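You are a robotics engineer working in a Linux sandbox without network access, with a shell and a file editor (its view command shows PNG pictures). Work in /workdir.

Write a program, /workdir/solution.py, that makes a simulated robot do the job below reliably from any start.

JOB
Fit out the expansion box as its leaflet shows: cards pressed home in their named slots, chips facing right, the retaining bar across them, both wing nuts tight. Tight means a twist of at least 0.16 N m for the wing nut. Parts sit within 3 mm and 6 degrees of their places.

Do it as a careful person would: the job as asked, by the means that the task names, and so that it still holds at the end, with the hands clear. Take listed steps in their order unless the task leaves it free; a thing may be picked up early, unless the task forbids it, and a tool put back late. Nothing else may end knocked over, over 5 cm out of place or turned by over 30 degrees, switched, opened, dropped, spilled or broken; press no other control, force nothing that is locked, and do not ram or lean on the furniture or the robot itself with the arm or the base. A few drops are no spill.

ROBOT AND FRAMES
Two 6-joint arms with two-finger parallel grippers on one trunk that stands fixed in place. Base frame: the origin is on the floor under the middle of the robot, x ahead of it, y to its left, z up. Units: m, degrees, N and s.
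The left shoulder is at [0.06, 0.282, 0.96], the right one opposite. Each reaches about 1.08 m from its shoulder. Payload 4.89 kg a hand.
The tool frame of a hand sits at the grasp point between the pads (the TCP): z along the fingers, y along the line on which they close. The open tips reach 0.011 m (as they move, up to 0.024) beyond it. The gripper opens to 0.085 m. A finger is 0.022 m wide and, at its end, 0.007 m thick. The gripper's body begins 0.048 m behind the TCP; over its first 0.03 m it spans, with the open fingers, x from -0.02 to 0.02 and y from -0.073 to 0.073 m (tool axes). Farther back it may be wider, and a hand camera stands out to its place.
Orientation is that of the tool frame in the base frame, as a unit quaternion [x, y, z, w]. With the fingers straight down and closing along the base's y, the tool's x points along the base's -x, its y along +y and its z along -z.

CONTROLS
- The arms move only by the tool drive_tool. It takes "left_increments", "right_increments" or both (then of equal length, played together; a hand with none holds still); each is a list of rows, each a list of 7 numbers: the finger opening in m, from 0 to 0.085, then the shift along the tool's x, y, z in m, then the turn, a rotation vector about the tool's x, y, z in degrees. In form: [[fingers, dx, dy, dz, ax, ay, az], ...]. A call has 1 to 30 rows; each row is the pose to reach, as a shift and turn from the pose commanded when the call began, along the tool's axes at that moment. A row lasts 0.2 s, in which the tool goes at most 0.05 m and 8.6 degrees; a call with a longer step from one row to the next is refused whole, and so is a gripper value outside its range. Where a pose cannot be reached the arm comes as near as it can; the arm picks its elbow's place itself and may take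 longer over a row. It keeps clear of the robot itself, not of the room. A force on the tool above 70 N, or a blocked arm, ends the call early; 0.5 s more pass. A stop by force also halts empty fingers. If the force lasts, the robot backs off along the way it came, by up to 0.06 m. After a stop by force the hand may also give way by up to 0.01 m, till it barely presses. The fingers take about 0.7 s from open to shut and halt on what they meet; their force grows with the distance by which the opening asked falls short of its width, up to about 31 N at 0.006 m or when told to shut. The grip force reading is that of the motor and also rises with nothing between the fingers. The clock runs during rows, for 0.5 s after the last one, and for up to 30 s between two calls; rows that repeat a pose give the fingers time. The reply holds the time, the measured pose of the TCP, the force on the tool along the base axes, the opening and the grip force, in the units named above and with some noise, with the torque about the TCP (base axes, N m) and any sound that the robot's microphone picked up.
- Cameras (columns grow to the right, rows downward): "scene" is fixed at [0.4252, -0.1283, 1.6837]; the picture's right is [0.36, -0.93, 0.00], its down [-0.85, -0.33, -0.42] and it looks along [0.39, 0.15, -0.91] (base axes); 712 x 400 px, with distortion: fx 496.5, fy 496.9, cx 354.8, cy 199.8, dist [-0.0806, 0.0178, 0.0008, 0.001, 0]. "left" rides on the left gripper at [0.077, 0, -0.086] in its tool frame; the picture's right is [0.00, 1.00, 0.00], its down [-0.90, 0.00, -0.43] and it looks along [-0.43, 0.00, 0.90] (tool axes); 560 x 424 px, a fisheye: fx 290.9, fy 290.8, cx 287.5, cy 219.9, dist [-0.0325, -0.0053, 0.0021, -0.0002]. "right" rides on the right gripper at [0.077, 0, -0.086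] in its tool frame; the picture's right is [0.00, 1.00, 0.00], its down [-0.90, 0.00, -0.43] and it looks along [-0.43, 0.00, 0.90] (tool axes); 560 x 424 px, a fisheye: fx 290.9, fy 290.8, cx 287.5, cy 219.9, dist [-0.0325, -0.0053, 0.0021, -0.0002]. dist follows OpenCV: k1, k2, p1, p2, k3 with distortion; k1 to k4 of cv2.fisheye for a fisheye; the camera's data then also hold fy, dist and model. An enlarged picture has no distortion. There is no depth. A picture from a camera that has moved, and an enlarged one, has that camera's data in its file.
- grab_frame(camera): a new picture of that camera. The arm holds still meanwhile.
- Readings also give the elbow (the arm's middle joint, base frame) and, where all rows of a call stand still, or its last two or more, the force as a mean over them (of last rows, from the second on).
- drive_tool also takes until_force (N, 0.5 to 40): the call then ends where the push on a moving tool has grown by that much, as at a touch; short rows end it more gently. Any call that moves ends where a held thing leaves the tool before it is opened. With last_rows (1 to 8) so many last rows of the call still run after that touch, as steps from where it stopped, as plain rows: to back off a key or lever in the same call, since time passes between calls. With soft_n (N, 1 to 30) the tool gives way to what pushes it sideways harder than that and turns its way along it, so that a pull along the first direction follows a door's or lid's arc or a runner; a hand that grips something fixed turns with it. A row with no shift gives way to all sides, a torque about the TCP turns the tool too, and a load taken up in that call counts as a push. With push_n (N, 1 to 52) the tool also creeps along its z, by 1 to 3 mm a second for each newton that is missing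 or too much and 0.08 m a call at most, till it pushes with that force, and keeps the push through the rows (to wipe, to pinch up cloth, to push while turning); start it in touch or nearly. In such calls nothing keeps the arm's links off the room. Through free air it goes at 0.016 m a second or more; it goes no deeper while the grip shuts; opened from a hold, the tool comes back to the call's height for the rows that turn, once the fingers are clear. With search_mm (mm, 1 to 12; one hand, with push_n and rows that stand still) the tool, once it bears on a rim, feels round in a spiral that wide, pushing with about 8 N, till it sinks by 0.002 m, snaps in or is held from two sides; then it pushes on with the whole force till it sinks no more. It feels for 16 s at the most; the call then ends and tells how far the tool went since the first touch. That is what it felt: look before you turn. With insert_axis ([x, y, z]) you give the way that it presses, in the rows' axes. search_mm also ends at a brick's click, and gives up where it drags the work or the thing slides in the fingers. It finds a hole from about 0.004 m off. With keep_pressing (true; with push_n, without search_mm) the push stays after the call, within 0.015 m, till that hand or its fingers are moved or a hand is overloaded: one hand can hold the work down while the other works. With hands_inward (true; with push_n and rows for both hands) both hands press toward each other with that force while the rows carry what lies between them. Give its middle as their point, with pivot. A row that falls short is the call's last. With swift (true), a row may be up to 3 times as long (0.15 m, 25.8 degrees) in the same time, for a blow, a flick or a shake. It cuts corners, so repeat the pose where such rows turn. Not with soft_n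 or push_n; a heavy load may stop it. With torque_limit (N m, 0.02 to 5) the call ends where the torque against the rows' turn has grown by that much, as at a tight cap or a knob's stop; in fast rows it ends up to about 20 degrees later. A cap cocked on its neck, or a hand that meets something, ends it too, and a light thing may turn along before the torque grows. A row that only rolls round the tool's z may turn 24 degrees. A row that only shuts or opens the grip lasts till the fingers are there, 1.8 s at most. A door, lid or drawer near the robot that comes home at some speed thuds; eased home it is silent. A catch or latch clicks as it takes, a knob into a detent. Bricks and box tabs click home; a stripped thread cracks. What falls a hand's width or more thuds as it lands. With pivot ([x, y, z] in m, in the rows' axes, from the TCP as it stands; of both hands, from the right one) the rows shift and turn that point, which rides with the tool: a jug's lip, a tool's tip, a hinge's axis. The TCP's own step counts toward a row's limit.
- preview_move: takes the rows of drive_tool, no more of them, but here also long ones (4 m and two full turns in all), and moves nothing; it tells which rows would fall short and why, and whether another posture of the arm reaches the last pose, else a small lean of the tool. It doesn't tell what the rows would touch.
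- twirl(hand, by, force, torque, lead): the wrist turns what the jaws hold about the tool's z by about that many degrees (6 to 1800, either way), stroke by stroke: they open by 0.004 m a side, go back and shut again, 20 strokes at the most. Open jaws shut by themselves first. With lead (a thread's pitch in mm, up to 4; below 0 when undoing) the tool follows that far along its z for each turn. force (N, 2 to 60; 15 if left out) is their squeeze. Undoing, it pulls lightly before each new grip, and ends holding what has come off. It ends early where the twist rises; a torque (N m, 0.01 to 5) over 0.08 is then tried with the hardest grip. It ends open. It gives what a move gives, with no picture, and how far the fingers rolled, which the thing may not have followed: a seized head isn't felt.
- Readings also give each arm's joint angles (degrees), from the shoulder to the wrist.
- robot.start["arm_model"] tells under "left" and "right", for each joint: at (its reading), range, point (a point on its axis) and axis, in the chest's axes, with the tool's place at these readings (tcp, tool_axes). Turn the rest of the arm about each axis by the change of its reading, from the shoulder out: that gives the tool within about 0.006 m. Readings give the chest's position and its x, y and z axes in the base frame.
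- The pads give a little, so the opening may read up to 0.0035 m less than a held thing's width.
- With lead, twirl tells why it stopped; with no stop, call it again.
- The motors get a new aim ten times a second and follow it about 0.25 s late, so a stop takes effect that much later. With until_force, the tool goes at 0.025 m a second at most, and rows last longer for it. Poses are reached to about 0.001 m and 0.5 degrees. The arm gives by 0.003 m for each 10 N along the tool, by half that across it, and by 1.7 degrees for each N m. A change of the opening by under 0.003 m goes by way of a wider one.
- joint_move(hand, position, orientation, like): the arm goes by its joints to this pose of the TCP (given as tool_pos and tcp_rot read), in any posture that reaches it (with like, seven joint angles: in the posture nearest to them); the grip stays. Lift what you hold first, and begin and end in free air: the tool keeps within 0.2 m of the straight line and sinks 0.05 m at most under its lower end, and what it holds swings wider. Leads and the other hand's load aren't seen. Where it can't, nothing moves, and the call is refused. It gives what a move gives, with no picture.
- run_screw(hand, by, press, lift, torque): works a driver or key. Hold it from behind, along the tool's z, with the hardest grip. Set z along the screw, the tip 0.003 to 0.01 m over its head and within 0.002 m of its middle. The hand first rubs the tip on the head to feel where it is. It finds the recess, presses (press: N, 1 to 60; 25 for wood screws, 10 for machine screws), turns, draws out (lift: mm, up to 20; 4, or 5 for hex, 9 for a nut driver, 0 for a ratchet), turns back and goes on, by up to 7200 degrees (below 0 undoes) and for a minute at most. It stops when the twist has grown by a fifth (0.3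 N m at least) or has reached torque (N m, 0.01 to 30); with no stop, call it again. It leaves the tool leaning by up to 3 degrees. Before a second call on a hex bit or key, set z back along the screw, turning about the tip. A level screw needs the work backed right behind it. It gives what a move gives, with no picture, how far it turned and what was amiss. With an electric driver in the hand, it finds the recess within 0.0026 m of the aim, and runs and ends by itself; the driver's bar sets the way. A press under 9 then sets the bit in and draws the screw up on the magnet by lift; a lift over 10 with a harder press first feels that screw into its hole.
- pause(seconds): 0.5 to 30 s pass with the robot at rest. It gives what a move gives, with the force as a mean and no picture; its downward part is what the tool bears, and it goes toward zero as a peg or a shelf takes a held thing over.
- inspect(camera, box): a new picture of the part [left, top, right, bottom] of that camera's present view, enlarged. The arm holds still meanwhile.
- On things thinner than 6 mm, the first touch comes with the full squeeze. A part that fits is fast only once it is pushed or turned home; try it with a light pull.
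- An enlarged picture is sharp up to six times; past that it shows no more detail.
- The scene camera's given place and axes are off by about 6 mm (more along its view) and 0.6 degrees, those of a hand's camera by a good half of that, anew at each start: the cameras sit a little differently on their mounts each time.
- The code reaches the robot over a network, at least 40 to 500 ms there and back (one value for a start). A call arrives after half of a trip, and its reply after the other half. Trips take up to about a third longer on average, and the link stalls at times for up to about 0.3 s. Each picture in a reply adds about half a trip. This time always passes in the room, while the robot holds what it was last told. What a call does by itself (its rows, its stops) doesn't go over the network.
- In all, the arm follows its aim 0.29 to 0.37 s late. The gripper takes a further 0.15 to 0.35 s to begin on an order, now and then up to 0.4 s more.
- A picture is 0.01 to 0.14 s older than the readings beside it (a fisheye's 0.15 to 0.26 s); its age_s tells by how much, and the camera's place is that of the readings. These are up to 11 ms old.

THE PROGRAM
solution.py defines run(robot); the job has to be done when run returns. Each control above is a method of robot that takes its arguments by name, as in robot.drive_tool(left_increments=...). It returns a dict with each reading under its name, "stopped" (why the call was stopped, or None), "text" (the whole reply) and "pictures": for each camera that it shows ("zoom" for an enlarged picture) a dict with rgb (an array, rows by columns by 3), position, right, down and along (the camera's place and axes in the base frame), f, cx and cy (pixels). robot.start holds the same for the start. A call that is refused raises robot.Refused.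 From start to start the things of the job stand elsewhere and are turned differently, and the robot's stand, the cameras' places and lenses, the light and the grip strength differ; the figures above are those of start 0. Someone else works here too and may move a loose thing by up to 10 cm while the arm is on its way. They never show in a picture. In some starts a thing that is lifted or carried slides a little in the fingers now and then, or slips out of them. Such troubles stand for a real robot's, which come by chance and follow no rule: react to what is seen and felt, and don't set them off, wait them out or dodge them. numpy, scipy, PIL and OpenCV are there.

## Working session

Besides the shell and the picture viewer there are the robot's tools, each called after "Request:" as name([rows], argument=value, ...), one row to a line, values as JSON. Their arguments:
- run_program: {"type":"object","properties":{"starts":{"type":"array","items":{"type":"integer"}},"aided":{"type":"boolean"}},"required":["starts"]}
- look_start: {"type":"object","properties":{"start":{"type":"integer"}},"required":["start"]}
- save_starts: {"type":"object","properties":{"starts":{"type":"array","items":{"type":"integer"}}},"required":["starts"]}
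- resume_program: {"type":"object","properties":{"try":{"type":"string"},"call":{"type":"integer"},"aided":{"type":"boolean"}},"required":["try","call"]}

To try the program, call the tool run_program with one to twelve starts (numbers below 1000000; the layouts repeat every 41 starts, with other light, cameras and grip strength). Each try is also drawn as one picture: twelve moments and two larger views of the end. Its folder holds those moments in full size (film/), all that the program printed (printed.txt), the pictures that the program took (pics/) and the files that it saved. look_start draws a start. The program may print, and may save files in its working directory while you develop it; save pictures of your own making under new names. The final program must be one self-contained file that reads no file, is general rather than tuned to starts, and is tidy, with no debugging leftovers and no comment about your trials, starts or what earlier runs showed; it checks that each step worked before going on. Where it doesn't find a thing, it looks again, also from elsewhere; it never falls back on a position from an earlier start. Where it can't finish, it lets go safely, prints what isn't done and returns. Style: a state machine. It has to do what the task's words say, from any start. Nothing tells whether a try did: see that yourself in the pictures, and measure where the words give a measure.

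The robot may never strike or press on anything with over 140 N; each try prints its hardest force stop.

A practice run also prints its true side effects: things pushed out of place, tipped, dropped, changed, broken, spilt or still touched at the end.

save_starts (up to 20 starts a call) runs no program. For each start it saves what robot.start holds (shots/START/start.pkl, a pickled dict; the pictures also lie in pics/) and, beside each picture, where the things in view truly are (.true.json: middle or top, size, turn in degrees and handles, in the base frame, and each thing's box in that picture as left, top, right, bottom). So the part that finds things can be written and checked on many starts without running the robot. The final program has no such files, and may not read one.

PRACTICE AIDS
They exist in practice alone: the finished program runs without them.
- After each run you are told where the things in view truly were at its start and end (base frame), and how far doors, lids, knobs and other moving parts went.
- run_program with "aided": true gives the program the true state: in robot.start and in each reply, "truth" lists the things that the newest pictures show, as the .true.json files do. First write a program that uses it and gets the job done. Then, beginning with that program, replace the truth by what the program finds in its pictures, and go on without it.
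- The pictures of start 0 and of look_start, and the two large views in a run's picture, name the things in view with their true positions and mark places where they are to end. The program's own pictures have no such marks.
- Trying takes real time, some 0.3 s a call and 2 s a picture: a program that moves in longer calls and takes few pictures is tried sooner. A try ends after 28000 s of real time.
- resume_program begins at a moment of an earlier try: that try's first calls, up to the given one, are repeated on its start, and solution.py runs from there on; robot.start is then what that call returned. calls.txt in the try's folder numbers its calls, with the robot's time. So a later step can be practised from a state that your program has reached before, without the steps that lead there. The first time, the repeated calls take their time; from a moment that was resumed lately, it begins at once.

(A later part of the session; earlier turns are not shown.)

```bash
cd /workdir/dev; cat src/a_head.py src/b_robot.py src/c_parts.py src/d_arm.py
```

```text
"""Fits out the expansion box: five cards, the retaining bar, two wing nuts.

Poses are 4 x 4 matrices, in the base frame unless named otherwise; units are m, degrees and N.
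A solid is a pair of corners (low, high) of a block in its owner's frame.
"""
import itertools
from dataclasses import dataclass, field, replace
from functools import cache, cached_property

import cv2
import numpy as np
from numpy.linalg import inv, norm
from scipy.spatial.transform import Rotation

UP = np.array([0.0, 0.0, 1.0])
NO_POINTS = np.zeros((0, 3))


# ---------------------------------------------------------------------------------------- poses

def pose(position=(0, 0, 0), turn=(0, 0, 0)):
    """A pose from a position and a rotation vector."""
    result = np.eye(4)
    result[:3, :3] = cv2.Rodrigues(np.radians(np.array(turn, float)))[0]
    result[:3, 3] = position
    return result


def level(position, yaw):
    return pose(position, UP * yaw)


def put(frame, points):
    """Points given in a frame, as that frame's parent sees them."""
    return np.asarray(points, float) @ frame[:3, :3].T + frame[:3, 3]


def shifted(frame, shift):
    return pose(shift) @ frame


def turned(frame, point, turn):
    """A pose turned about a point of the base frame."""
    return pose(point, turn) @ pose(-np.asarray(point)) @ frame


def turn_of(frame):
    return Rotation.from_matrix(frame[:3, :3]).as_rotvec(degrees=True)


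def tilt(frame):
    """How far a pose's z is from straight up."""
    return np.degrees(np.arccos(np.clip(frame[2, 2], -1, 1)))


def heading(vector):
    return np.degrees(np.arctan2(vector[1], vector[0]))


def direction(yaw):
    return np.array([np.cos(np.radians(yaw)), np.sin(np.radians(yaw)), 0.0])


def between(first, last, share):
    """The pose so far along the straight way from one pose to another."""
    result = first @ pose(turn=share * turn_of(inv(first) @ last))
    result[:3, 3] += share * (last[:3, 3] - first[:3, 3])
    return result


def tool_pose(point, yaw, lean=0.0, depth=0.0):
    """The tool with its fingers down and its camera facing along yaw. A lean tips the fingers
    that way too. The point lies on the tool's axis, depth beyond the TCP."""
    return level(point, yaw) @ pose(turn=(0, 180 - lean, 0)) @ pose((0, 0, -depth))


# --------------------------------------------------------------------------------------- solids

def block(x, y, z):
    """A solid from three spans; a single number stands for a span of that much each way."""
    return np.array([(-s, s) if np.isscalar(s) else sorted(s) for s in (x, y, z)], float).T


def corners(solids):
    return np.array([c for solid in solids for c in itertools.product(*solid.T)])


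def shell(solids, spacing=0.008):
    """Points spread over the faces of solids."""
    points = []
    for low, high in solids:
        steps = [np.linspace(a, b, int((b - a) / spacing) + 2) for a, b in zip(low, high)]
        grid = np.stack(np.meshgrid(*steps), -1).reshape(-1, 3)
        points.append(grid[((grid == low) | (grid == high)).any(1)])
    return np.concatenate(points)


def distance(points, solids, most):
    """The least distance from points to solids, up to a most; below 0 where one lies inside."""
    points = np.ascontiguousarray(points.T)
    for low, high in solids:
        out = np.maximum(low[:, None] - points, points - high[:, None])
        out = out[:, out.max(0) < most]
        most = (norm(np.maximum(out, 0), axis=0) + np.minimum(out.max(0), 0)).min(initial=most)
    return most


def entry(eye, rays, solids):
    """How many times its length each ray must be drawn out from the eye to meet a solid."""
    solids = np.asarray(solids)
    a, b = ((solids[:, k] - eye) / (rays[:, None] + 1e-12) for k in (0, 1))
    enter, leave = np.minimum(a, b).max(2), np.maximum(a, b).min(2)
    return np.where((enter < leave) & (enter > 0), enter, np.inf).min(1)


def hidden(eye, points, solids):
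    """Which points have a solid between them and the eye."""
    return entry(eye, points - eye, solids) < 1 - 0.0015 / norm(points - eye, axis=1)


def filling(solids, spacing):
    """Grains that fill solids. A grain is two vectors: its place and its areas as seen along x, y and z."""
    grains = []
    for low, high in solids:
        size = high - low
        cells = list(itertools.product(*[(np.arange(count) + 0.5) / count for count in np.ceil(size / spacing)]))
        grains += [(low + size * cell, size.prod() / size / len(cells)) for cell in cells]
    return np.array(grains)


def rectangle(x, y):
    (x0, y0, _), (x1, y1, _) = block(x, y, 0)
    return [(x0, y0), (x1, y0), (x1, y1), (x0, y1)]


def circle(radius, x=0.0, count=16):
    """A counter-clockwise outline whose sides touch a circle."""
    reach = radius / np.cos(np.pi / count)
    return [(reach * direction(yaw))[:2] + (x, 0) for yaw in np.arange(count) * 360 / count]


def prism(outline, top, bottom=None, spacing=0.004, frame=np.eye(4)):
    """Edge samples of an outline (counter-clockwise; clockwise for a hole) drawn out along z.
    A sample is four vectors: its place, its direction and the normals of the two faces that meet there."""
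    def line(first, last, *faces):
        count = max(1, round(norm(last - first) / spacing))
        return [(first + (last - first) * (k + 0.5) / count, (last - first) / norm(last - first), *faces)
                for k in range(count)]

    points = np.c_[outline, np.zeros(len(outline))]
    sides = np.cross(np.roll(points, -1, 0) - points, UP)
    sides /= norm(sides, axis=1, keepdims=True)
    samples = []
    for first, last, side, earlier in zip(points, np.roll(points, -1, 0), sides, np.roll(sides, 1, 0)):
        samples += line(first + top * UP, last + top * UP, UP, UP if bottom is None else side)
        if bottom is not None:
            samples += line(first + bottom * UP, last + bottom * UP, -UP, side)
            if top - bottom > spacing and side @ earlier < 0.5:
                samples += line(first + bottom * UP, first + top * UP, side, earlier)
    samples = np.array(samples) @ frame[:3, :3].T
    samples[:, 0] += frame[:3, 3]
    return samples


def stressed(edges, axis, weight):
    """Edge samples in which those that run along an axis count so many times."""
    return np.repeat(edges, np.where(np.abs(edges[:, 1, axis]) > 0.9, weight, 1), axis=0)


def patch(colour, xs, ys, z):
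    """Spots of a colour on a grid. A spot is two vectors: its place and its colour."""
    return np.array([((x, y, z), colour) for x in xs for y in ys], float)


# ------------------------------------------------------------------------------------ the robot

SIDES = {"left": 1, "right": -1}
SHOULDER = np.array([0.06, -0.42, 0.96])     # on the right arm's first axis; the left mirrors it
UPPER_ARM, FOREARM = 0.425, 0.392
WRIST_ASIDE, WRIST_AHEAD, WRIST_TO_TCP = 0.134, 0.1, 0.242
LINK_RADIUS = 0.055
ROLL_RANGE = 172.0
CAMERA_MOUNT = pose((0.077, 0, -0.087), (0, -25.5, 0)) @ pose(turn=(0, 0, 90))
WIDE_OPEN = 0.085


@dataclass
class Posture:
    slack: float            # reach left over; below 0 the pose is out of reach
    folded: bool            # the elbow is bent too far, or leans back toward the trunk
    locked: bool            # the wrist is nearly straight
    swing: float            # heading of the arm's plane
    roll: float             # the last joint, counted about the tool's z
    links: np.ndarray       # points along the wrist and the forearm


def posture(side, tool):
    """How an arm stands for a pose of its tool, elbow up."""
    mirror = np.array([1.0, -side, 1.0])
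    x, z = tool[:3, 0] * mirror, tool[:3, 2] * mirror
    wrist = tool[:3, 3] * mirror - WRIST_TO_TCP * z - SHOULDER
    radius = max(norm(wrist[:2]), WRIST_ASIDE)
    swing = heading(wrist) - np.degrees(np.arcsin(WRIST_ASIDE / radius))
    ahead, aside = direction(swing), direction(swing + 90)
    link = np.cross(z, aside)
    straightness = norm(link)
    link /= straightness
    bend = wrist - WRIST_AHEAD * link
    end = bend - WRIST_ASIDE * aside
    span = norm(end)
    lift = np.arctan2(end[2], end @ ahead) + np.arccos(np.clip(
        (span ** 2 + UPPER_ARM ** 2 - FOREARM ** 2) / (2 * span * UPPER_ARM), -1, 1))
    elbow = UPPER_ARM * (np.cos(lift) * ahead + np.sin(lift) * UP)
    links = np.vstack([np.linspace(wrist + 0.06 * z, wrist, 2), np.linspace(wrist, bend, 3)[1:],
                       np.linspace(bend, end, 3)[1:], np.linspace(end, elbow, 7)[1:]])
    roll = np.degrees(np.arctan2(np.cross(x, link) @ z, -x @ link))
    return Posture(UPPER_ARM + FOREARM - span, span < 0.25 or lift > np.radians(122), straightness < 0.4,
                   -side * swing, -side * roll, (links + SHOULDER) * mirror)


def tip_depth(opening):
    """How far the finger tips reach beyond the TCP."""
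    return np.interp(opening, (0.025, 0.04, 0.055, 0.07, 0.085), (0.024, 0.0232, 0.021, 0.017, 0.011))


def hand_solids(opening):
    return hand_shape(round(opening, 3))[0]


def hand_points(opening):
    return hand_shape(round(opening, 3))[1]


@cache
def hand_shape(opening):
    """The solids of a hand and points all over them, in the tool's frame."""
    half, tip, knuckles = opening / 2, tip_depth(opening), min(0.065 + 0.11 * opening, 0.073)
    solids = [block(0.039, 0.039, (-0.16, -0.075)), block(0.02, 0.045, (-0.08, -0.048)),
              block(0.0145, knuckles, (-0.09, -0.048)),
              block((0.03, 0.1), 0.024, (-0.118, -0.082)), block((-0.052, 0), 0.03, (-0.125, -0.083))]
    links = ((0.011, 0.007, 0), (0.0115, 0.0135, 0.005), (0.0195, 0.017, 0.04), (0.0145, 0.035, 0.044),
             (0.0145, 0.046, 0.06))       # half the width, the thickness, and how far behind the tip it begins
    solids += [block(width, (sign * half, sign * min(half + thickness, 0.075)), (-0.05, tip - back))
               for sign in (1, -1) for width, thickness, back in links]
    return np.array(solids), np.unique(shell(solids, 0.012), axis=0)


# ------------------------------------------------------------------------------------ the parts
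# Box: origin on the table under the tub's middle, slots along x, labels on the -y side.
# Card: origin on top of the handle, chips toward +x. Bar: origin on its top, length along x.
# Nut: origin under the hub, wings along x.

TABLE_HEIGHT = 0.74          # a first guess; it is measured on the box
# Colours are shares of red, green and blue, less a third each, with the box's cream as white.
COLOURS = {"memory": (-0.115, 0.125, -0.01), "video": (-0.145, -0.04, 0.185), "sound": (0.24, -0.12, -0.12),
           "disk": (0.15, 0.065, -0.215), "printer": (-0.03, -0.13, 0.16)}    # in the order of slots and steps
GREEN, STEEL, WOOD = COLOURS["memory"], (-0.022, -0.002, 0.024), (0.07, 0.007, -0.077)
SLOT_X = {name: 0.036 * (index - 2) for index, name in enumerate(COLOURS)}
POST_X = (-0.104, 0.104)
MAIN_BOARD, RIM, GUIDE_TOP, STUD_TOP = 0.0117, 0.062, 0.066, 0.119
LABEL_Y = (-0.07854, -0.06466)
CARD_HOME, CARD_IN_HOLDER, CARD_HEIGHT, BOARD_HEIGHT = 0.104, 0.091, 0.086, 0.077
BAR_HOME, BAR_ON_REST, BAR_THICKNESS = 0.113, 0.023, 0.008
HUB_HEIGHT, HUB_WIDTH, WING_HEIGHT, WING_SPAN = 0.009, 0.013, 0.017, 0.033

BOX_SOLIDS = np.array(
    [block(0.115, (-0.08, -0.06), (0, RIM)), block(0.115, (0.06, 0.0628), (0, RIM))]
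    + [block((s * 0.112, s * 0.115), 0.06, (0, RIM)) for s in (1, -1)]
    + [block((x - r, x + r), r, (0, top)) for x in POST_X
       for r, top in ((0.0055, 0.103), (0.003, STUD_TOP))]
    + [block((x - 0.005, x + 0.005), (s * 0.051, s * 0.06), (0, GUIDE_TOP))
       for x in SLOT_X.values() for s in (1, -1)])
TUB_SOLIDS = np.array([block(0.112, 0.06, (0, MAIN_BOARD))]
                      + [block((x - 0.005, x + 0.005), (-0.042, 0.022), (0, 0.025)) for x in SLOT_X.values()])
CARD_SOLIDS = np.array([block(0.006, 0.027, (-0.016, 0)), block(0.0008, 0.055, (-BOARD_HEIGHT, -0.008)),
                        block(0.0008, (-0.038, 0.018), (-CARD_HEIGHT, -BOARD_HEIGHT))])
BAR_SOLIDS = np.array([block(0.114, 0.01, (-BAR_THICKNESS, 0))])
NUT_SOLIDS = np.array([block(0.0045, 0.0045, (0, HUB_HEIGHT))]
                      + [block((s * 0.009, s * 0.015), 0.0015, (0.006, 0.015)) for s in (1, -1)])
HOLDER_SOLIDS = np.array([block(0.03, 0.045, (-CARD_IN_HOLDER, -0.067))])    # the stretch around one card
REST_SOLIDS = np.array([block(0.08, 0.025, (-BAR_ON_REST, -0.018))]
                       + [block((s * 0.062, s * 0.078), 0.025, (-0.018, -BAR_THICKNESS)) for s in (1, -1)])


@dataclass(eq=False)
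class Model:
    """What a camera is to see of a thing."""
    solids: np.ndarray
    edges: np.ndarray
    spots: np.ndarray
    trust: float            # the share of its edges that a true fit bears out


NO_SPOTS = np.zeros((0, 2, 3))
BOX = Model(
    BOX_SOLIDS,
    np.concatenate([prism(rectangle((x - 0.01644, x + 0.01644), LABEL_Y), RIM) for x in SLOT_X.values()]
                   + [stressed(prism(outline, z, spacing=0.006), 1, 2) for outline, z in (
                       (rectangle(0.1149, (-0.08, 0.0628)), RIM), (rectangle(0.112, 0.06), RIM),
                       (rectangle(0.0921, 0.0361), MAIN_BOARD))]),
    np.concatenate([patch(0.7 * np.array(COLOURS[name]), x + np.linspace(-0.013, 0.013, 3), (-0.076, -0.067), RIM)
                    for name, x in SLOT_X.items()]
                   + [patch(GREEN, (-0.054, -0.018, 0.018, 0.054), (-0.015, 0.015), MAIN_BOARD)]),
    0.45)

CARD_EDGES = stressed(np.concatenate([prism(rectangle(0.0058, 0.0267), -0.0003, -0.0155),
                                      prism(rectangle(0.0008, 0.0551), -0.008, -BOARD_HEIGHT)]), 0, 5)
BAR_MODEL = Model(
    BAR_SOLIDS,
    np.concatenate([stressed(prism(rectangle(0.114, 0.01), 0, -0.0077, 0.005), 1, 2)]
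                   + [prism(circle(0.00385, x)[::-1], 0) for x in POST_X]),
    patch(STEEL, np.linspace(-0.094, 0.094, 9), (-0.006, 0.006), 0), 0.74)
WING = [(0.0063, 0.0018), (0.012, 0.004), (0.0165, 0.01), (0.0165, 0.015), (0.014, 0.017), (0.01, 0.016),
        (0.0053, 0.0087)]
NUT_MODEL = Model(
    NUT_SOLIDS,
    np.concatenate([prism(circle(0.00575), HUB_HEIGHT), prism(circle(0.00306), HUB_HEIGHT), prism(circle(0.007), 0)]
                   + [prism(WING, 0.0016, -0.0016, 0.0015, level((0, 0, 0), yaw) @ pose(turn=(90, 0, 0))) for yaw in (0, 180)]),
    NO_SPOTS, 0.8)


# Models for a part that may show any of its sides.
UPSIDE_DOWN = pose(turn=(0, 180, 0))
CARD_OUTLINE = [(-0.0551, -0.008), (-0.0551, -BOARD_HEIGHT), (-0.038, -BOARD_HEIGHT), (-0.038, -CARD_HEIGHT),
                (0.018, -CARD_HEIGHT), (0.018, -BOARD_HEIGHT), (0.0551, -BOARD_HEIGHT), (0.0551, -0.008)]
LOOSE_CARD = Model(
    CARD_SOLIDS,
    np.concatenate([prism(rectangle(0.0058, 0.0267), -0.0003, -0.0155, 0.002),
                    prism(CARD_OUTLINE, 0.0008, -0.0008, frame=level((0, 0, 0), 90) @ pose(turn=(90, 0, 0)))]),
    NO_SPOTS, 0.6)
LOOSE_BAR = Model(
    BAR_SOLIDS,
    np.concatenate([BAR_MODEL.edges] + [prism(circle(0.00385, x)[::-1], 0.0077, frame=UPSIDE_DOWN) for x in POST_X]),
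    NO_SPOTS, 0.56)
< truncated lines 335-360 >
..., yaw, most_lean, width, room, cost, sink=0.0, corner=0.0):
    """Grasps from above, leaning either way and with the camera on either side. The finger tips pass
    the point by sink; where they lean, it lies by corner below their middle."""
    tools = [tool_pose(point, yaw, lean, tip_depth(width) - sink) @ pose((-corner * min(lean / 15, 1), 0, 0))
             for lean in range(0, most_lean + 1, 5)]
    return [Grasp(level((0, 0, 0), side) @ tool @ level((0, 0, 0), roll), width, width + room, cost, True)
            for tool in tools for side in (0, 180) for roll in (0, 180)]


def pinches(shape, face, width, room, cost):
    """Grasps from all round of two opposite faces, given as the flat solid midway between them.
    The more of them the pads cover, and the nearer to the part's middle, the less a grasp costs."""
    size = np.ptp(face, axis=0)
    frame = pose(face.mean(0), ((0, 0, 90), (0, 0, 0), (90, 0, 0))[size.argmin()])
    marks, body = shell([face], np.sort(size)[1] / 16), shell(shape.solids, 0.003)
    hand, whole = [*hand_solids(width + 0.003), *hand_solids(width + room)], np.sort(size)[1:].prod()
    found = []
    for turn in range(0, 360, 15):
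        aim = frame @ pose(turn=(0, turn, 0))
        across, _, along = put(inv(aim), marks).T
        for offset in np.linspace(-1, 1, 7 if whole > 1e-4 else 3) * (across.max() + 0.0045):
            under, least = np.abs(across - offset) < 0.01, min(4e-5, 0.4 * whole)
            for tip in along[under].min() + np.array([0.003, 0.0042, 0.006, 0.009, 0.014, 0.022, 0.032]):
                tool, covered = aim @ pose((offset, 0, tip - tip_depth(width))), under & (along < tip - 0.0005)
                area = whole * covered.mean()
                if area > least and distance(put(inv(tool), body), hand, 0.001) > 0.0008:
                    lever = norm(marks[covered].mean(0) - shape.middle)
                    price = cost + 4 * lever + 0.7 * max(1 - area / min(whole, 4e-4), 0)
                    found += [Grasp(tool @ level((0, 0, 0), roll), width, width + room, price) for roll in (0, 180)]
                    least = 1.35 * area
    return found


def nut_pinches(place):
    """Grasps from all round of a nut that lies anyhow, with the finger tips right down on the ground.
    The best take the wing tips and come from the nut's top, for they let the hand stand it up."""
    for skew in sorted(range(-180, 180, 15), key=lambda skew: abs(np.sin(np.radians(skew)))):
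        frame = level((0, 0, 0), heading(place[:3, 0]) + 90 + skew)
        x, y, z = put(inv(frame) @ place, NUT_MODEL.edges[:, 0]).T
        width, touch = np.ptp(y), x[y < y.min() + 0.001].mean() / 2 + x[y > y.max() - 0.001].mean() / 2
        for (sink, cost), lean in itertools.product(((0.0012, 0), (-0.0008, 0.5)), range(0, 41, 10)):
            corner = (touch - np.interp(lean, (0, 10, 40), (0.011, 0.004, 0.001)), y.min() + width / 2, z.min() - sink)
            tool = inv(place) @ frame @ tool_pose(corner, 0, lean, tip_depth(width)) @ pose((-0.011, 0, 0))
            cost += max(105 - tilt(tool), 0) / 20 if skew % 180 == 0 else 4 + min(abs(skew % 90 - 90), skew % 90) / 45
            yield from (Grasp(tool @ level((0, 0, 0), roll), width, width + 0.009, cost) for roll in (0, 180))


CARD_GRASPS = [grasp for sink, cost in ((0.025, 0), (0.02, 0.1), (0.014, 0.3), (0.008, 0.6))
               for grasp in firm_grasps((0, 0, -0.008), 90, 30, 0.012, 0.01, cost, sink)]
BAR_GRASPS = [grasp for z, reach, cost in ((-0.013, 0.047, 0), (-0.006, 0.075, 0.7))
              for x in np.linspace(-reach, reach, 5)
              for grasp in firm_grasps((x, 0, z), 0, 30, 0.02, 0.016, cost + abs(x) * 5, 0, 0.008)]
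NUT_GRASPS = [grasp for yaw, width, cost in ((90, WING_SPAN, 0), (0, HUB_WIDTH, 0.3), (20, HUB_WIDTH, 0.8),
                                            (-20, HUB_WIDTH, 0.8))
              for grasp in firm_grasps((0, 0, 0.002), yaw, 40, width, 0.013, cost, 0, 0.008)]
# A face that may be pinched comes with the part's width there, the room for the fingers, and a cost.
CARD_FACES = [(block(0, 0.027, (-0.016, 0)), 0.012, 0.012, 0),
              (block(0, 0.055, (-BOARD_HEIGHT, -0.008)), 0.0045, 0.018, 0.1),
              (block(0, 0.055, (-BOARD_HEIGHT, -0.008)), 0.0045, 0.009, 0.6),
              (block(0.006, 0, (-0.016, 0)), 0.0534, 0.012, 0),
              (block(0.006, 0.027, (-0.008, -0.008)), 0.016, 0.012, 0.4)]
BAR_FACES = [(block(0.105, 0, (-BAR_THICKNESS, 0)), 0.02, 0.016, 0),
             (block(0.105, 0.01, (-0.004, -0.004)), BAR_THICKNESS, 0.016, 0)]


@dataclass(eq=False)
class Shape:
    """What all parts of a kind share."""
    solids: np.ndarray
    loose: Model
    grasps: list            # with which it can be set in
    faces: list             # by which it can at least be taken up or passed on
    rest: float             # height of the origin over the table where the part is laid out
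    stand: np.ndarray       # solids of what it is laid out on
    lift: float             # how far it must rise there to be free
    entry: float            # how far over its place it first meets the box
    release: float          # how far over its place it is let go
    play: tuple             # how far it may shift and turn in the fingers
    turns: tuple            # the yaws in which it fits its place
    sweep: tuple = (0,)     # yaws that it passes through while it is set in

    @cached_property
    def points(self):
        return shell(self.solids, 0.015)

    @cached_property
    def middle(self):
        return corners(self.solids).min(0) / 2 + corners(self.solids).max(0) / 2

    @cached_property
    def half(self):
        return np.ptp(corners(self.solids), axis=0) / 2

    @cached_property
    def radius(self):
        return norm(corners(self.solids) - self.middle, axis=1).max()

    @cached_property
    def makeshifts(self):
        return sorted((grasp for face in self.faces for grasp in pinches(self, *face)), key=lambda grasp: grasp.cost)

    @cached_property
    def grains(self):
        return filling(self.solids, min(self.radius / 6, 0.0115))

    @cached_property
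    def area(self):
        """The most that it shows of itself."""
        return self.grains[:, 1].sum(0).max()


CARD = Shape(CARD_SOLIDS, LOOSE_CARD, CARD_GRASPS, CARD_FACES, CARD_IN_HOLDER, HOLDER_SOLIDS, lift=0.092,
             entry=GUIDE_TOP + BOARD_HEIGHT - CARD_HOME, release=0, play=(0.0015, 0.004, 0.016, 5, 1, 1), turns=(0,))
BAR = Shape(BAR_SOLIDS, LOOSE_BAR, BAR_GRASPS, BAR_FACES, BAR_ON_REST, REST_SOLIDS, lift=0.03,
            entry=STUD_TOP + BAR_THICKNESS - BAR_HOME, release=0.006, play=(0.004, 0.0015, 0.012, 1.5, 6, 1),
            turns=(0, 180))
NUT = Shape(NUT_SOLIDS, LOOSE_NUT, NUT_GRASPS, [], 0, (), lift=0.03,
            entry=STUD_TOP - BAR_HOME, release=STUD_TOP - BAR_HOME, play=(0.0015, 0.003, 0.01, 10, 3, 3),
            turns=tuple(range(0, 360, 15)), sweep=(0, -45, -90))


@dataclass(eq=False)
class Part:
    name: str
    shape: Shape
    seat: np.ndarray            # its place, in the box's frame
    model: Model
    colour: tuple
    origin: np.ndarray = None   # where it was first seen
    pose: np.ndarray = None     # where it is; None while that is not known
    lost: np.ndarray = None     # the point at which it went missing
    failed: list = field(default_factory=list)      # grasps that did not work
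    misses: int = 0             # tries to set it in that did not work
    seated: bool = False
    done: bool = False

    def cost(self, grasp):
        """A grasp counts for less with each one like it that did not work."""
        return grasp.cost + 0.5 * sum(norm(turn_of(inv(grasp.tool) @ failed.tool)) < 20 for failed in self.failed)

    def go_missing(self, place):
        self.pose, self.lost, self.seated = None, put(place, self.shape.middle), False


def parts_in_order():
    return ([Part(f"{name} card", CARD, pose((SLOT_X[name], 0, CARD_HOME)), card_model(colour), colour)
             for name, colour in COLOURS.items()]
            + [Part("retaining bar", BAR, pose((0, 0, BAR_HOME)), BAR_MODEL, STEEL)]
            + [Part(f"{side} wing nut", NUT, pose((x, 0, BAR_HOME)), NUT_MODEL, STEEL)
               for side, x in zip(("left", "right"), POST_X)])


# ------------------------------------------------------------------------------- arm and camera

class Trouble(Exception):
    """A step did not work out; the state machine looks again and repeats it."""


class Arm:
    """One arm with its gripper and camera. aim is the pose last commanded, tool the one measured."""

    def __init__(self, robot, name):
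        self.robot, self.name, self.side = robot, name, SIDES[name]
        self.shoulder = SHOULDER * (1, -self.side, 1)
        self.partner = None     # the other arm
        self.lens = robot.start["pictures"][name]
        self.mount, self.balance, self.calibrated = CAMERA_MOUNT, np.float32([0.9, 0.96, 1.16]), False
        self.heard = ""
        self.note(robot.start)
        self.aim, self.opening, self.still = self.tool, min(self.width, WIDE_OPEN), True
        self.load = None        # the part in the fingers
        self.grasp = None       # how it was taken
        self.held = None        # its pose in the tool's frame
        self.slipped = False    # there was a sign that it has left the fingers

    def note(self, reply):
        self.tool = pose(reply[f"{self.name}_tool_pos"])
        self.tool[:3, :3] = Rotation.from_quat(reply[f"{self.name}_tcp_rot"]).as_matrix()
        self.width = reply[f"{self.name}_grip_width"]
        self.force = np.array(reply.get(f"{self.name}_mean force", reply[f"{self.name}_contact_force"]))
        self.moment = np.array(reply[f"{self.name}_moment"])
        self.heard += " ".join(line for line in reply["text"].splitlines() if line.startswith("heard"))

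    def posture(self, tool):
        return posture(self.side, tool)

    def cargo(self):
        """Points on what the hand holds, in the tool's frame."""
        return put(self.held, self.load.shape.points) if self.load else NO_POINTS

    def hold(self):
        """The grasp as it has turned out."""
        return replace(self.grasp, tool=inv(self.held))

    def has_lost_hold(self):
        """Shut fingers are enough to tell, unless they held a mere board."""
        return self.width < 0.001 and (self.slipped or self.grasp.width > 0.007)

    def drive(self, tools, **options):
        """Runs through poses, one to a row. Returns whether a touch or a twist ended it early."""
        while tools:
            steps = [inv(self.aim) @ tool for tool in tools[:30]]
            steps = list(itertools.takewhile(lambda step: norm(turn_of(step)) < 170, steps))
            rows = [[float(v) for v in (self.opening, *step[:3, 3], *turn_of(step))] for step in steps]
            reply = self.robot.drive_tool(**{f"{self.name}_increments": rows}, **options)
            self.note(reply)
            self.aim, tools, self.still = tools[len(rows) - 1], tools[len(rows):], False
            miss = inv(self.aim) @ self.tool
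            short = "short by" in reply["text"] and (norm(miss[:3, 3]) > 0.004 or norm(turn_of(miss)) > 2.5)
            if reply["stopped"] or short:
                self.aim = self.tool
            self.slipped = "held thing left" in str(reply["stopped"])
            if self.load and (self.slipped or self.has_lost_hold()):
                raise Trouble(f"the {self.load.name} slipped out of the {self.name} hand")
            if reply["stopped"] and options:
                return True
            if reply["stopped"] or short:
                raise Trouble(f"the {self.name} arm: {reply['stopped'] or 'a move fell short'}")
        return False

    def move(self, *goals, step=0.04, rest=2, **options):
        """Goes straight from pose to pose, then stands still for some rows."""
        tools = [self.aim]
        for goal in goals:
            start = tools[-1]
            change = inv(start) @ goal
            count = int(np.ceil(max(norm(change[:3, 3]) / step, norm(turn_of(change)) / 8) - 1e-6))
            tools += [between(start, goal, (k + 1) / count) for k in range(count)]
        return self.drive(tools[1:] + [goals[-1]] * rest, **options)

    def shift(self, shift, **options):
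        return self.move(shifted(self.aim, shift), **options)

    def feel(self, shift, force=4.0, step=0.004):
        """Moves by a shift unless something bars the way; a passing jolt does not count."""
        goal = shifted(self.aim, shift)
        for _ in range(5):
            before = self.tool[:3, 3]
            if not self.move(goal, step=step, rest=0, until_force=force):
                return True
            if (self.tool[:3, 3] - before) @ shift < 0.001 * norm(shift):
                break
        return False

    def roll(self, angle, goal=None, **options):
        """Turns about the tool's z, by any angle, and ends at a goal close to that if there is one."""
        angles = np.linspace(0, angle, int(abs(angle) / 18) + 2)[1:]
        tools = [self.aim @ level((0, 0, 0), part) for part in angles]
        if goal is not None:
            tools += [between(tools[-1], goal, 0.5), goal]
        return self.drive(tools, **options)

    def come_to_rest(self):
        """Waits in free air until the tool stands still."""
        if not self.still:
            for _ in range(4):
                before = self.tool
                self.wait()
                if norm((self.tool - before)[:3, 3]) < 0.0005:
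                    break
            self.aim, self.still = self.tool, True

    def settle(self, goal, point):
        """Brings the measured pose to a goal, judged at a point of the tool's frame."""
        for _ in range(4):
            self.come_to_rest()
            error = put(goal, point) - put(self.tool, point)
            if norm(error[:2]) < 0.0004 and abs(error[2]) < 0.001 and norm(turn_of(goal @ inv(self.tool))) < 0.5:
                return
            self.move(goal, rest=1)

    def grip(self, opening):
        self.opening = opening
        self.drive([self.aim])

    def wait(self, seconds=0.5):
        self.note(self.robot.pause(seconds=seconds))

    def whole_view(self):
        self.come_to_rest()
        return View(self, self.robot.grab_frame(camera=self.name)["pictures"][self.name])

    def view(self, points, margin=0.01):
        """An enlarged picture that takes in the points."""
        self.come_to_rest()
        local = put(inv(self.tool @ self.mount), points)
        pixels = project(self.lens, local)
        size = np.array(self.lens["rgb"].shape[1::-1])
        half = np.ptp(pixels, axis=0).max() / 2 + margin * self.lens["f"] / norm(local, axis=1).min()
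        half = np.clip(half, 40, 190)
        middle = np.clip((pixels.min(0) + pixels.max(0)) / 2, half, size - half)
        box = [int(v) for v in (*(middle - half), *(middle + half))]
        return View(self, self.robot.inspect(camera=self.name, box=box)["pictures"]["zoom"])
```

```bash
cd /workdir/dev; sed -n 84,118p src/c_parts.py; cat src/e_vision.py
```

```text
                    prism(CARD_OUTLINE, 0.0008, -0.0008, frame=level((0, 0, 0), 90) @ pose(turn=(90, 0, 0)))]),
    NO_SPOTS, 0.6)
LOOSE_BAR = Model(
    BAR_SOLIDS,
    np.concatenate([BAR_MODEL.edges] + [prism(circle(0.00385, x)[::-1], 0.0077, frame=UPSIDE_DOWN) for x in POST_X]),
    NO_SPOTS, 0.56)
BAR_ON_EDGE = Model(         # its sides mirror the table, so that only the face on top is to be seen
    BAR_SOLIDS,
    stressed(prism(rectangle(0.114, 0.0042), 0.01, frame=pose((0, 0, -0.004), (-90, 0, 0))), 2, 3),
    np.array([((x, 0.01, -0.004), STEEL) for x in np.linspace(-0.108, 0.108, 19)]), 0.7)
LOOSE_NUT = Model(
    np.vstack([NUT_SOLIDS, [block(0.0064, 0.0028, (0, 0.001))]]),
    np.concatenate([NUT_MODEL.edges] + [prism(circle(radius), 0, frame=UPSIDE_DOWN) for radius in (0.007, 0.0035)]),
    NO_SPOTS, 0.77)


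def card_model(colour):
    return Model(CARD_SOLIDS, CARD_EDGES, np.concatenate(
        [patch(colour, (-0.0045, 0.0045), np.linspace(-0.024, 0.024, 7), 0),
         patch(colour, (0,), (-0.05, -0.04, 0.04, 0.05), -0.008)]), 0.66)


@dataclass(eq=False)
class Grasp:
    tool: np.ndarray        # the tool's pose in the part's frame
    width: float            # of the part between the pads
    opening: float          # of the fingers as they come and go
    cost: float
    firm: bool = False      # it serves to set the part in, not just to take it up or to pass it on


def firm_grasps(point, yaw, most_lean, width, room, cost, sink=0.0, corner=0.0):
    """Grasps from above, leaning either way and with the camera on either side. The finger tips pass
    the point by sink; where they lean, it lies by corner below their middle."""
    tools = [tool_pose(point, yaw, lean, tip_depth(width) - sink) @ pose((-corner * min(lean / 15, 1), 0, 0))


# ------------------------------------------------------------------------------------- pictures

def fisheye_radius(lens, angle):
    return angle * (1 + sum(k * angle ** (2 * i + 2) for i, k in enumerate(lens["dist"])))


def project(lens, points):
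    """Pixel places of points given in a camera's frame."""
    if lens.get("model") == "fisheye":
        radius = np.maximum(np.hypot(points[..., :1], points[..., 1:2]), 1e-9)
        flat = points[..., :2] * fisheye_radius(lens, np.arctan2(radius, points[..., 2:])) / radius
    else:
        flat = points[..., :2] / np.maximum(points[..., 2:], 1e-6)
    return flat * np.float32([lens["f"], lens.get("fy", lens["f"])]) + np.float32([lens["cx"], lens["cy"]]) - 0.5


def likeness(tints, colour, palest=0.7):
    """From 0 to 1: how well tints match a colour, which may be somewhat paler or deeper."""
    colour = np.float32(colour)
    depth = np.clip((tints * colour).sum(-1) / (colour * colour).sum(-1), palest, 1.4)
    return np.exp(-((tints - depth[..., None] * colour) ** 2).sum(-1) / 0.05 ** 2)


class View:
    """A picture from a hand's camera, with the pose of that hand."""

    def __init__(self, arm, picture):
        self.arm, self.lens = arm, picture
        self.image = cv2.GaussianBlur(picture["rgb"].astype(np.float32) * arm.balance, (0, 0), 0.7)
        self.size = np.array(self.image.shape[1::-1])
        axes = np.array([picture["right"], picture["down"], picture["along"]]).T
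        self.tool = pose(arm.tool[:3, 3])
        self.tool[:3, :3] = Rotation.from_matrix(axes @ CAMERA_MOUNT[:3, :3].T).as_matrix()
        self.hands = [(owner.tool, hand_solids(owner.width)) for owner in (arm, arm.partner)]

    @property
    def camera(self):
        return self.tool @ self.arm.mount

    @property
    def eye(self):
        return self.camera[:3, 3]

    @cached_property
    def tints(self):
        return (self.image + 3) / (self.image + 3).sum(2, keepdims=True) - np.float32(1 / 3)

    @cached_property
    def faintest(self):
        """The least rise in level from pixel to pixel that stands out of the grain."""
        return max(1.2, 2.2 * np.median(norm(np.diff(self.image, axis=0), axis=2)))

    @cached_property
    def edge_gaps(self):
        """For each of eight directions, how far every pixel is from an edge that runs that way."""
        smooth = cv2.GaussianBlur(self.image, (0, 0), 0.8)
        dx, dy = (cv2.Sobel(smooth, cv2.CV_32F, *order) for order in ((1, 0), (0, 1)))
        edges = cv2.Canny(dx.astype(np.int16), dy.astype(np.int16), 5 * self.faintest, 9 * self.faintest,
                          L2gradient=True) > 0
        runs = np.arctan2((2 * dx * dy).sum(2), (dx * dx - dy * dy).sum(2)) * 4 / np.pi + 4
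        return np.stack([cv2.distanceTransform(np.uint8(~(edges & ((runs - k + 0.9) % 8 < 1.8))), cv2.DIST_L2, 3)
                         for k in range(8)])

    def pixels(self, points):
        return project(self.lens, put(inv(self.camera), points))

    def rays(self, pixels):
        """Directions in which pixels look."""
        lens = self.lens
        flat = (pixels + 0.5 - (lens["cx"], lens["cy"])) / (lens["f"], lens.get("fy", lens["f"]))
        radius = np.maximum(norm(flat, axis=1, keepdims=True), 1e-9)
        angle = np.arctan(radius)
        if lens.get("model") == "fisheye":
            angles = np.linspace(0, 1.5, 200)
            angle = np.interp(radius, fisheye_radius(lens, angles), angles)
        return np.c_[flat / radius * np.sin(angle), np.cos(angle)] @ self.camera[:3, :3].T

    def at_height(self, pixels, height):
        rays = self.rays(pixels)
        return self.eye + rays * (height - self.eye[2]) / np.minimum(rays[:, 2:], -1e-3)

    def colours(self, pixels):
        """The picture at an array of pixel places with two leading axes."""
        return cv2.remap(self.image, pixels.astype(np.float32), None, cv2.INTER_LINEAR,
                         borderMode=cv2.BORDER_REPLICATE)

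    def index(self, pixels):
        """Rows and columns of the nearest pixels."""
        return tuple(np.clip(pixels[..., k] + 0.5, 0, self.size[k] - 1).astype(np.int32) for k in (1, 0))

    def inside(self, pixels):
        return ((pixels > 3) & (pixels < self.size - 4)).all(-1)

    def shows(self, points, blockers=()):
        seen = self.inside(self.pixels(points))
        for frame, solids in [*self.hands, *blockers]:
            local = inv(frame)
            seen &= ~hidden(put(local, self.eye), put(local, points), solids)
        return seen

    def match(self, points, colours, blockers):
        """For those of the points that are in sight, how well they show their colours."""
        return likeness(self.tints[self.index(self.pixels(points))], colours, 0.5)[self.shows(points, blockers)]


# --------------------------------------------------------------------------------- fitting models

def misfit(view, edges, spots, places, tolerance):
    """For each of many poses, from 0 to 1: how far the picture is from showing the edges and colours."""
    local = (inv(view.camera) @ places).astype(np.float32)
    turns, shifts = local[:, :3, :3].transpose(0, 2, 1), local[:, None, :3, 3]
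    costs = []
    if len(edges):
        edges = edges[::len(edges) // 110 + 1].astype(np.float32)
        points = edges[:, 0] @ turns + shifts
        pixels = project(view.lens, points)
        run = project(view.lens, points + 0.001 * edges[:, 1] @ turns) - pixels
        ways = np.round(np.arctan2(run[..., 1], run[..., 0]) * 8 / np.pi).astype(np.int32) % 8
        eyes = -(turns @ local[:, :3, 3:])[..., 0]
        facing = np.maximum(*(eyes @ edges[:, k].T - (edges[:, 0] * edges[:, k]).sum(1) for k in (2, 3))) > 0
        limit = np.maximum(tolerance * view.lens["f"] / norm(shifts, axis=2), 2)
        gaps = np.minimum(view.edge_gaps[(ways, *view.index(pixels))] / limit, 1)
        costs.append((np.where(view.inside(pixels), gaps, 0.7) * facing).sum(1) / np.maximum(facing.sum(1), 1))
    if len(spots):
        pixels = project(view.lens, spots[:, 0].astype(np.float32) @ turns + shifts)
        match = likeness(view.tints[view.index(pixels)], spots[:, 1], 0.5)
        costs.append(1 - (match * view.inside(pixels)).mean(1))
    return np.mean(costs, axis=0) if costs else np.ones(len(places))


def scatter(places, spread, count, generator):
    """So many poses near the given ones. A spread is three shifts and three turns, in the pose's frame."""
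    offsets = generator.uniform(-1, 1, (count, 6)) * spread
    steps = np.tile(np.eye(4), (count, 1, 1))
    steps[:, :3, :3] = Rotation.from_rotvec(offsets[:, 3:], degrees=True).as_matrix()
    steps[:, :3, 3] = offsets[:, :3]
    return places[np.arange(count) % len(places)] @ steps


def sliding(place, shift, turn):
    """The spread of a thing that may have slid and turned on what it lies on."""
    upward = place[2, :3] ** 2
    return (*(0.0005 + shift * (1 - upward)), *(0.4 + turn * upward))


def narrow_down(sights, places, spread, tolerance, rounds=3):
    """Keeps the poses that fit best and tries new ones ever closer to them. A sight is a view with
    the edges and spots to look for in it. Returns the poses, best first, and their misfits."""
    generator = np.random.default_rng(0)
    for step in range(rounds + 1):
        costs = np.mean([misfit(*sight, places, tolerance) for sight in sights], axis=0)
        best = np.argsort(costs)[:30]
        if step == rounds:
            return places[best], costs[best]
        places = np.concatenate([places[best], scatter(places[best], spread, 1200, generator)])
        spread, tolerance = np.multiply(spread, 0.5), max(0.6 * tolerance, 0.001)


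def visible(view, model, place, blockers):
    """The model's edge samples that a view should show."""
    edges = model.edges
    sight = put(inv(place), view.eye) - edges[:, 0]
    sight /= norm(sight, axis=1, keepdims=True)
    facing = (edges[:, 2:] * sight[:, None]).sum(2).max(1) > 0.02
    across = np.abs((edges[:, 1] * sight).sum(1)) < 0.997
    return edges[facing & across & view.shows(put(place, edges[:, 0]), [(place, model.solids), *blockers])]


def find_edges(view, edges, place, reach):
    """Looks across each edge sample for the edge in the picture. Returns a function that gives, for
    any pose, how far the samples that found one are from it, in metres."""
    points = put(place, edges[:, 0])
    pixels = view.pixels(points)
    run = view.pixels(put(place, edges[:, 0] + 1e-4 * edges[:, 1])) - pixels
    run /= norm(run, axis=1, keepdims=True)
    across = run[:, ::-1] * (1, -1)
    scale = np.median(norm(points - view.eye, axis=1)) / view.lens["f"]
    reach = max(reach / scale, 1.5)
    steps = np.arange(-int(2 * reach) - 4, int(2 * reach) + 5) / 2
    lines = pixels[:, None] + steps[:, None] * across[:, None]
    profiles = np.mean([view.colours(lines + k * run[:, None]) for k in (-2, -1, 0, 1, 2)], axis=0)
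    rise = norm(profiles[:, 4:] - profiles[:, :-4], axis=2) / 2
    before, here, after, steps = rise[:, :-2], rise[:, 1:-1], rise[:, 2:], steps[3:-3]
    peaks = (here >= before) & (here > after) & (here > view.faintest)
    choice = (peaks * np.sqrt(here) * np.exp(-(steps / reach) ** 2)).argmax(1)
    rows = np.flatnonzero(peaks.any(1))
    before, here, after = (a[rows, choice[rows]] for a in (before, here, after))
    offsets = steps[choice[rows]] + 0.25 * (before - after) / (before - 2 * here + after)
    found = (pixels[rows] * across[rows]).sum(1) + offsets
    return lambda at: ((view.pixels(put(at, edges[rows, 0])) * across[rows]).sum(1) - found) * scale


def adjust(errors, start, spread, width):
    """Least squares for offsets that are expected within a spread; errors over the width count little."""
    spread = np.asarray(spread, float)
    shares = np.divide(start, spread, out=np.zeros(len(spread)), where=spread > 0)
    for _ in range(4):
        now = errors(shares * spread)
        slopes = np.array([errors((shares + 1e-3 * unit) * spread) - now for unit in np.eye(len(spread))]) / 1e-3
        weighted = slopes / (1 + (now / width) ** 2) * 8 / max(len(now), 1) / 0.0002 ** 2
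        shares -= np.linalg.solve(weighted @ slopes.T + np.eye(len(spread)), weighted @ now + shares)
    return shares * spread


def locate(views, model, guess, spread, blockers=()):
    """The pose near a guess in which a model fits the views, and how far they bear it out, from 0 to 1."""
    def sights(place):
        found = [(view, visible(view, model, place, blockers),
                  model.spots[view.shows(put(place, model.spots[:, 0]), blockers)]) for view in views]
        return [sight for sight in found if len(sight[1]) > 10]

    def moved(offsets):
        return guess @ pose(offsets[:3], offsets[3:])

    def searched(start, scope, tolerance):
        places = scatter(start[None], scope, 2500, np.random.default_rng(0))
        return narrow_down(sights(start), places, np.multiply(scope, 0.25), tolerance)[0][0] if sights(start) else start

    def refined(start):
        offsets = np.r_[(inv(guess) @ start)[:3, 3], turn_of(inv(guess) @ start)]
        for reach in (0.0014, 0.0009, 0.0007):
            seen = sights(moved(offsets))
            if not seen:
                return guess, 0.0
            gauges = [find_edges(view, edges, moved(offsets), reach) for view, edges, _ in seen]
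            offsets = adjust(lambda o: np.concatenate([gauge(moved(o)) for gauge in gauges]), offsets, spread, reach / 3)
        place = moved(offsets)
        borne_out = sum((np.abs(gauge(place)) < 0.0005).sum() for gauge in gauges) / sum(len(sight[1]) for sight in seen)
        spots = put(place, model.spots[:, 0])
        match = np.concatenate([view.match(spots, model.spots[:, 1], blockers) for view in views])
        return place, borne_out * (min(match.mean() / 0.4, 1) if len(match) else 1)

    fits = [refined(guess), refined(searched(guess, spread, max(max(spread[:3]) / 3, 0.0015)))]
    if fits[1][1] < 0.95 and max(spread[:3]) > 0.004:
        fits.append(refined(searched(fits[1][0], np.minimum(spread, (0.004, 0.004, 0.004, 2, 2, 2)), 0.001)))
    return max(fits, key=lambda fit: fit[1])


def bar_ends(views, model, place, blockers):
    """How far the views bear out a bar's ends and holes; its long edges alone fit along any straight line."""
    shares = []
    for side in (1, -1):
        end = replace(model, edges=model.edges[(np.abs(model.edges[:, 1, 0]) < 0.99) & (side * model.edges[:, 0, 0] > 0)])
        seen = [(view, visible(view, end, place, blockers)) for view in views]
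        misses = [find_edges(view, edges, place, 0.0007)(place) for view, edges in seen if len(edges)]
        shares.append((sum((np.abs(miss) < 0.0005).sum() for miss in misses) + 0.5)
                      / (sum(len(edges) for _, edges in seen) + 2))
    return np.mean(shares)


def calibrate_camera(views, guess, blockers):
    """Finds how a hand's camera really sits, from views of the box. Returns the box's pose."""
    arm = views[0].arm
    fits = [(view, *locate([view], BOX, guess, (0.012, 0.012, 0.012, 1, 1, 3), blockers)) for view in views]
    fits = [(view, place) for view, place, share in fits if share > BOX.trust]
    if len(fits) < 4:
        raise Trouble(f"the {arm.name} camera does not see the box well enough")

    def errors(offsets):
        arm.mount = CAMERA_MOUNT @ pose(offsets[6:9], offsets[9:])
        return np.concatenate([gauge(guess @ level(offsets[:3], offsets[5])) for gauge in gauges])

    offsets, spread = np.zeros(12), (0.05, 0.05, 0.05, 0, 0, 10, 0.02, 0.02, 0.02, 3, 3, 3)
    for width in (0.01, 0.0004, 0.0002):
        gauges = [find_edges(view, visible(view, BOX, place, blockers), place, 0.0008) for view, place in fits]
        offsets = adjust(errors, offsets, spread, width)
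        left, box = np.median(np.abs(errors(offsets))), guess @ level(offsets[:3], offsets[5])
        fits = [(view, box) for view, _ in fits]
    if left > 0.0004:
        raise Trouble(f"the views of the {arm.name} camera do not agree")
    return box
```

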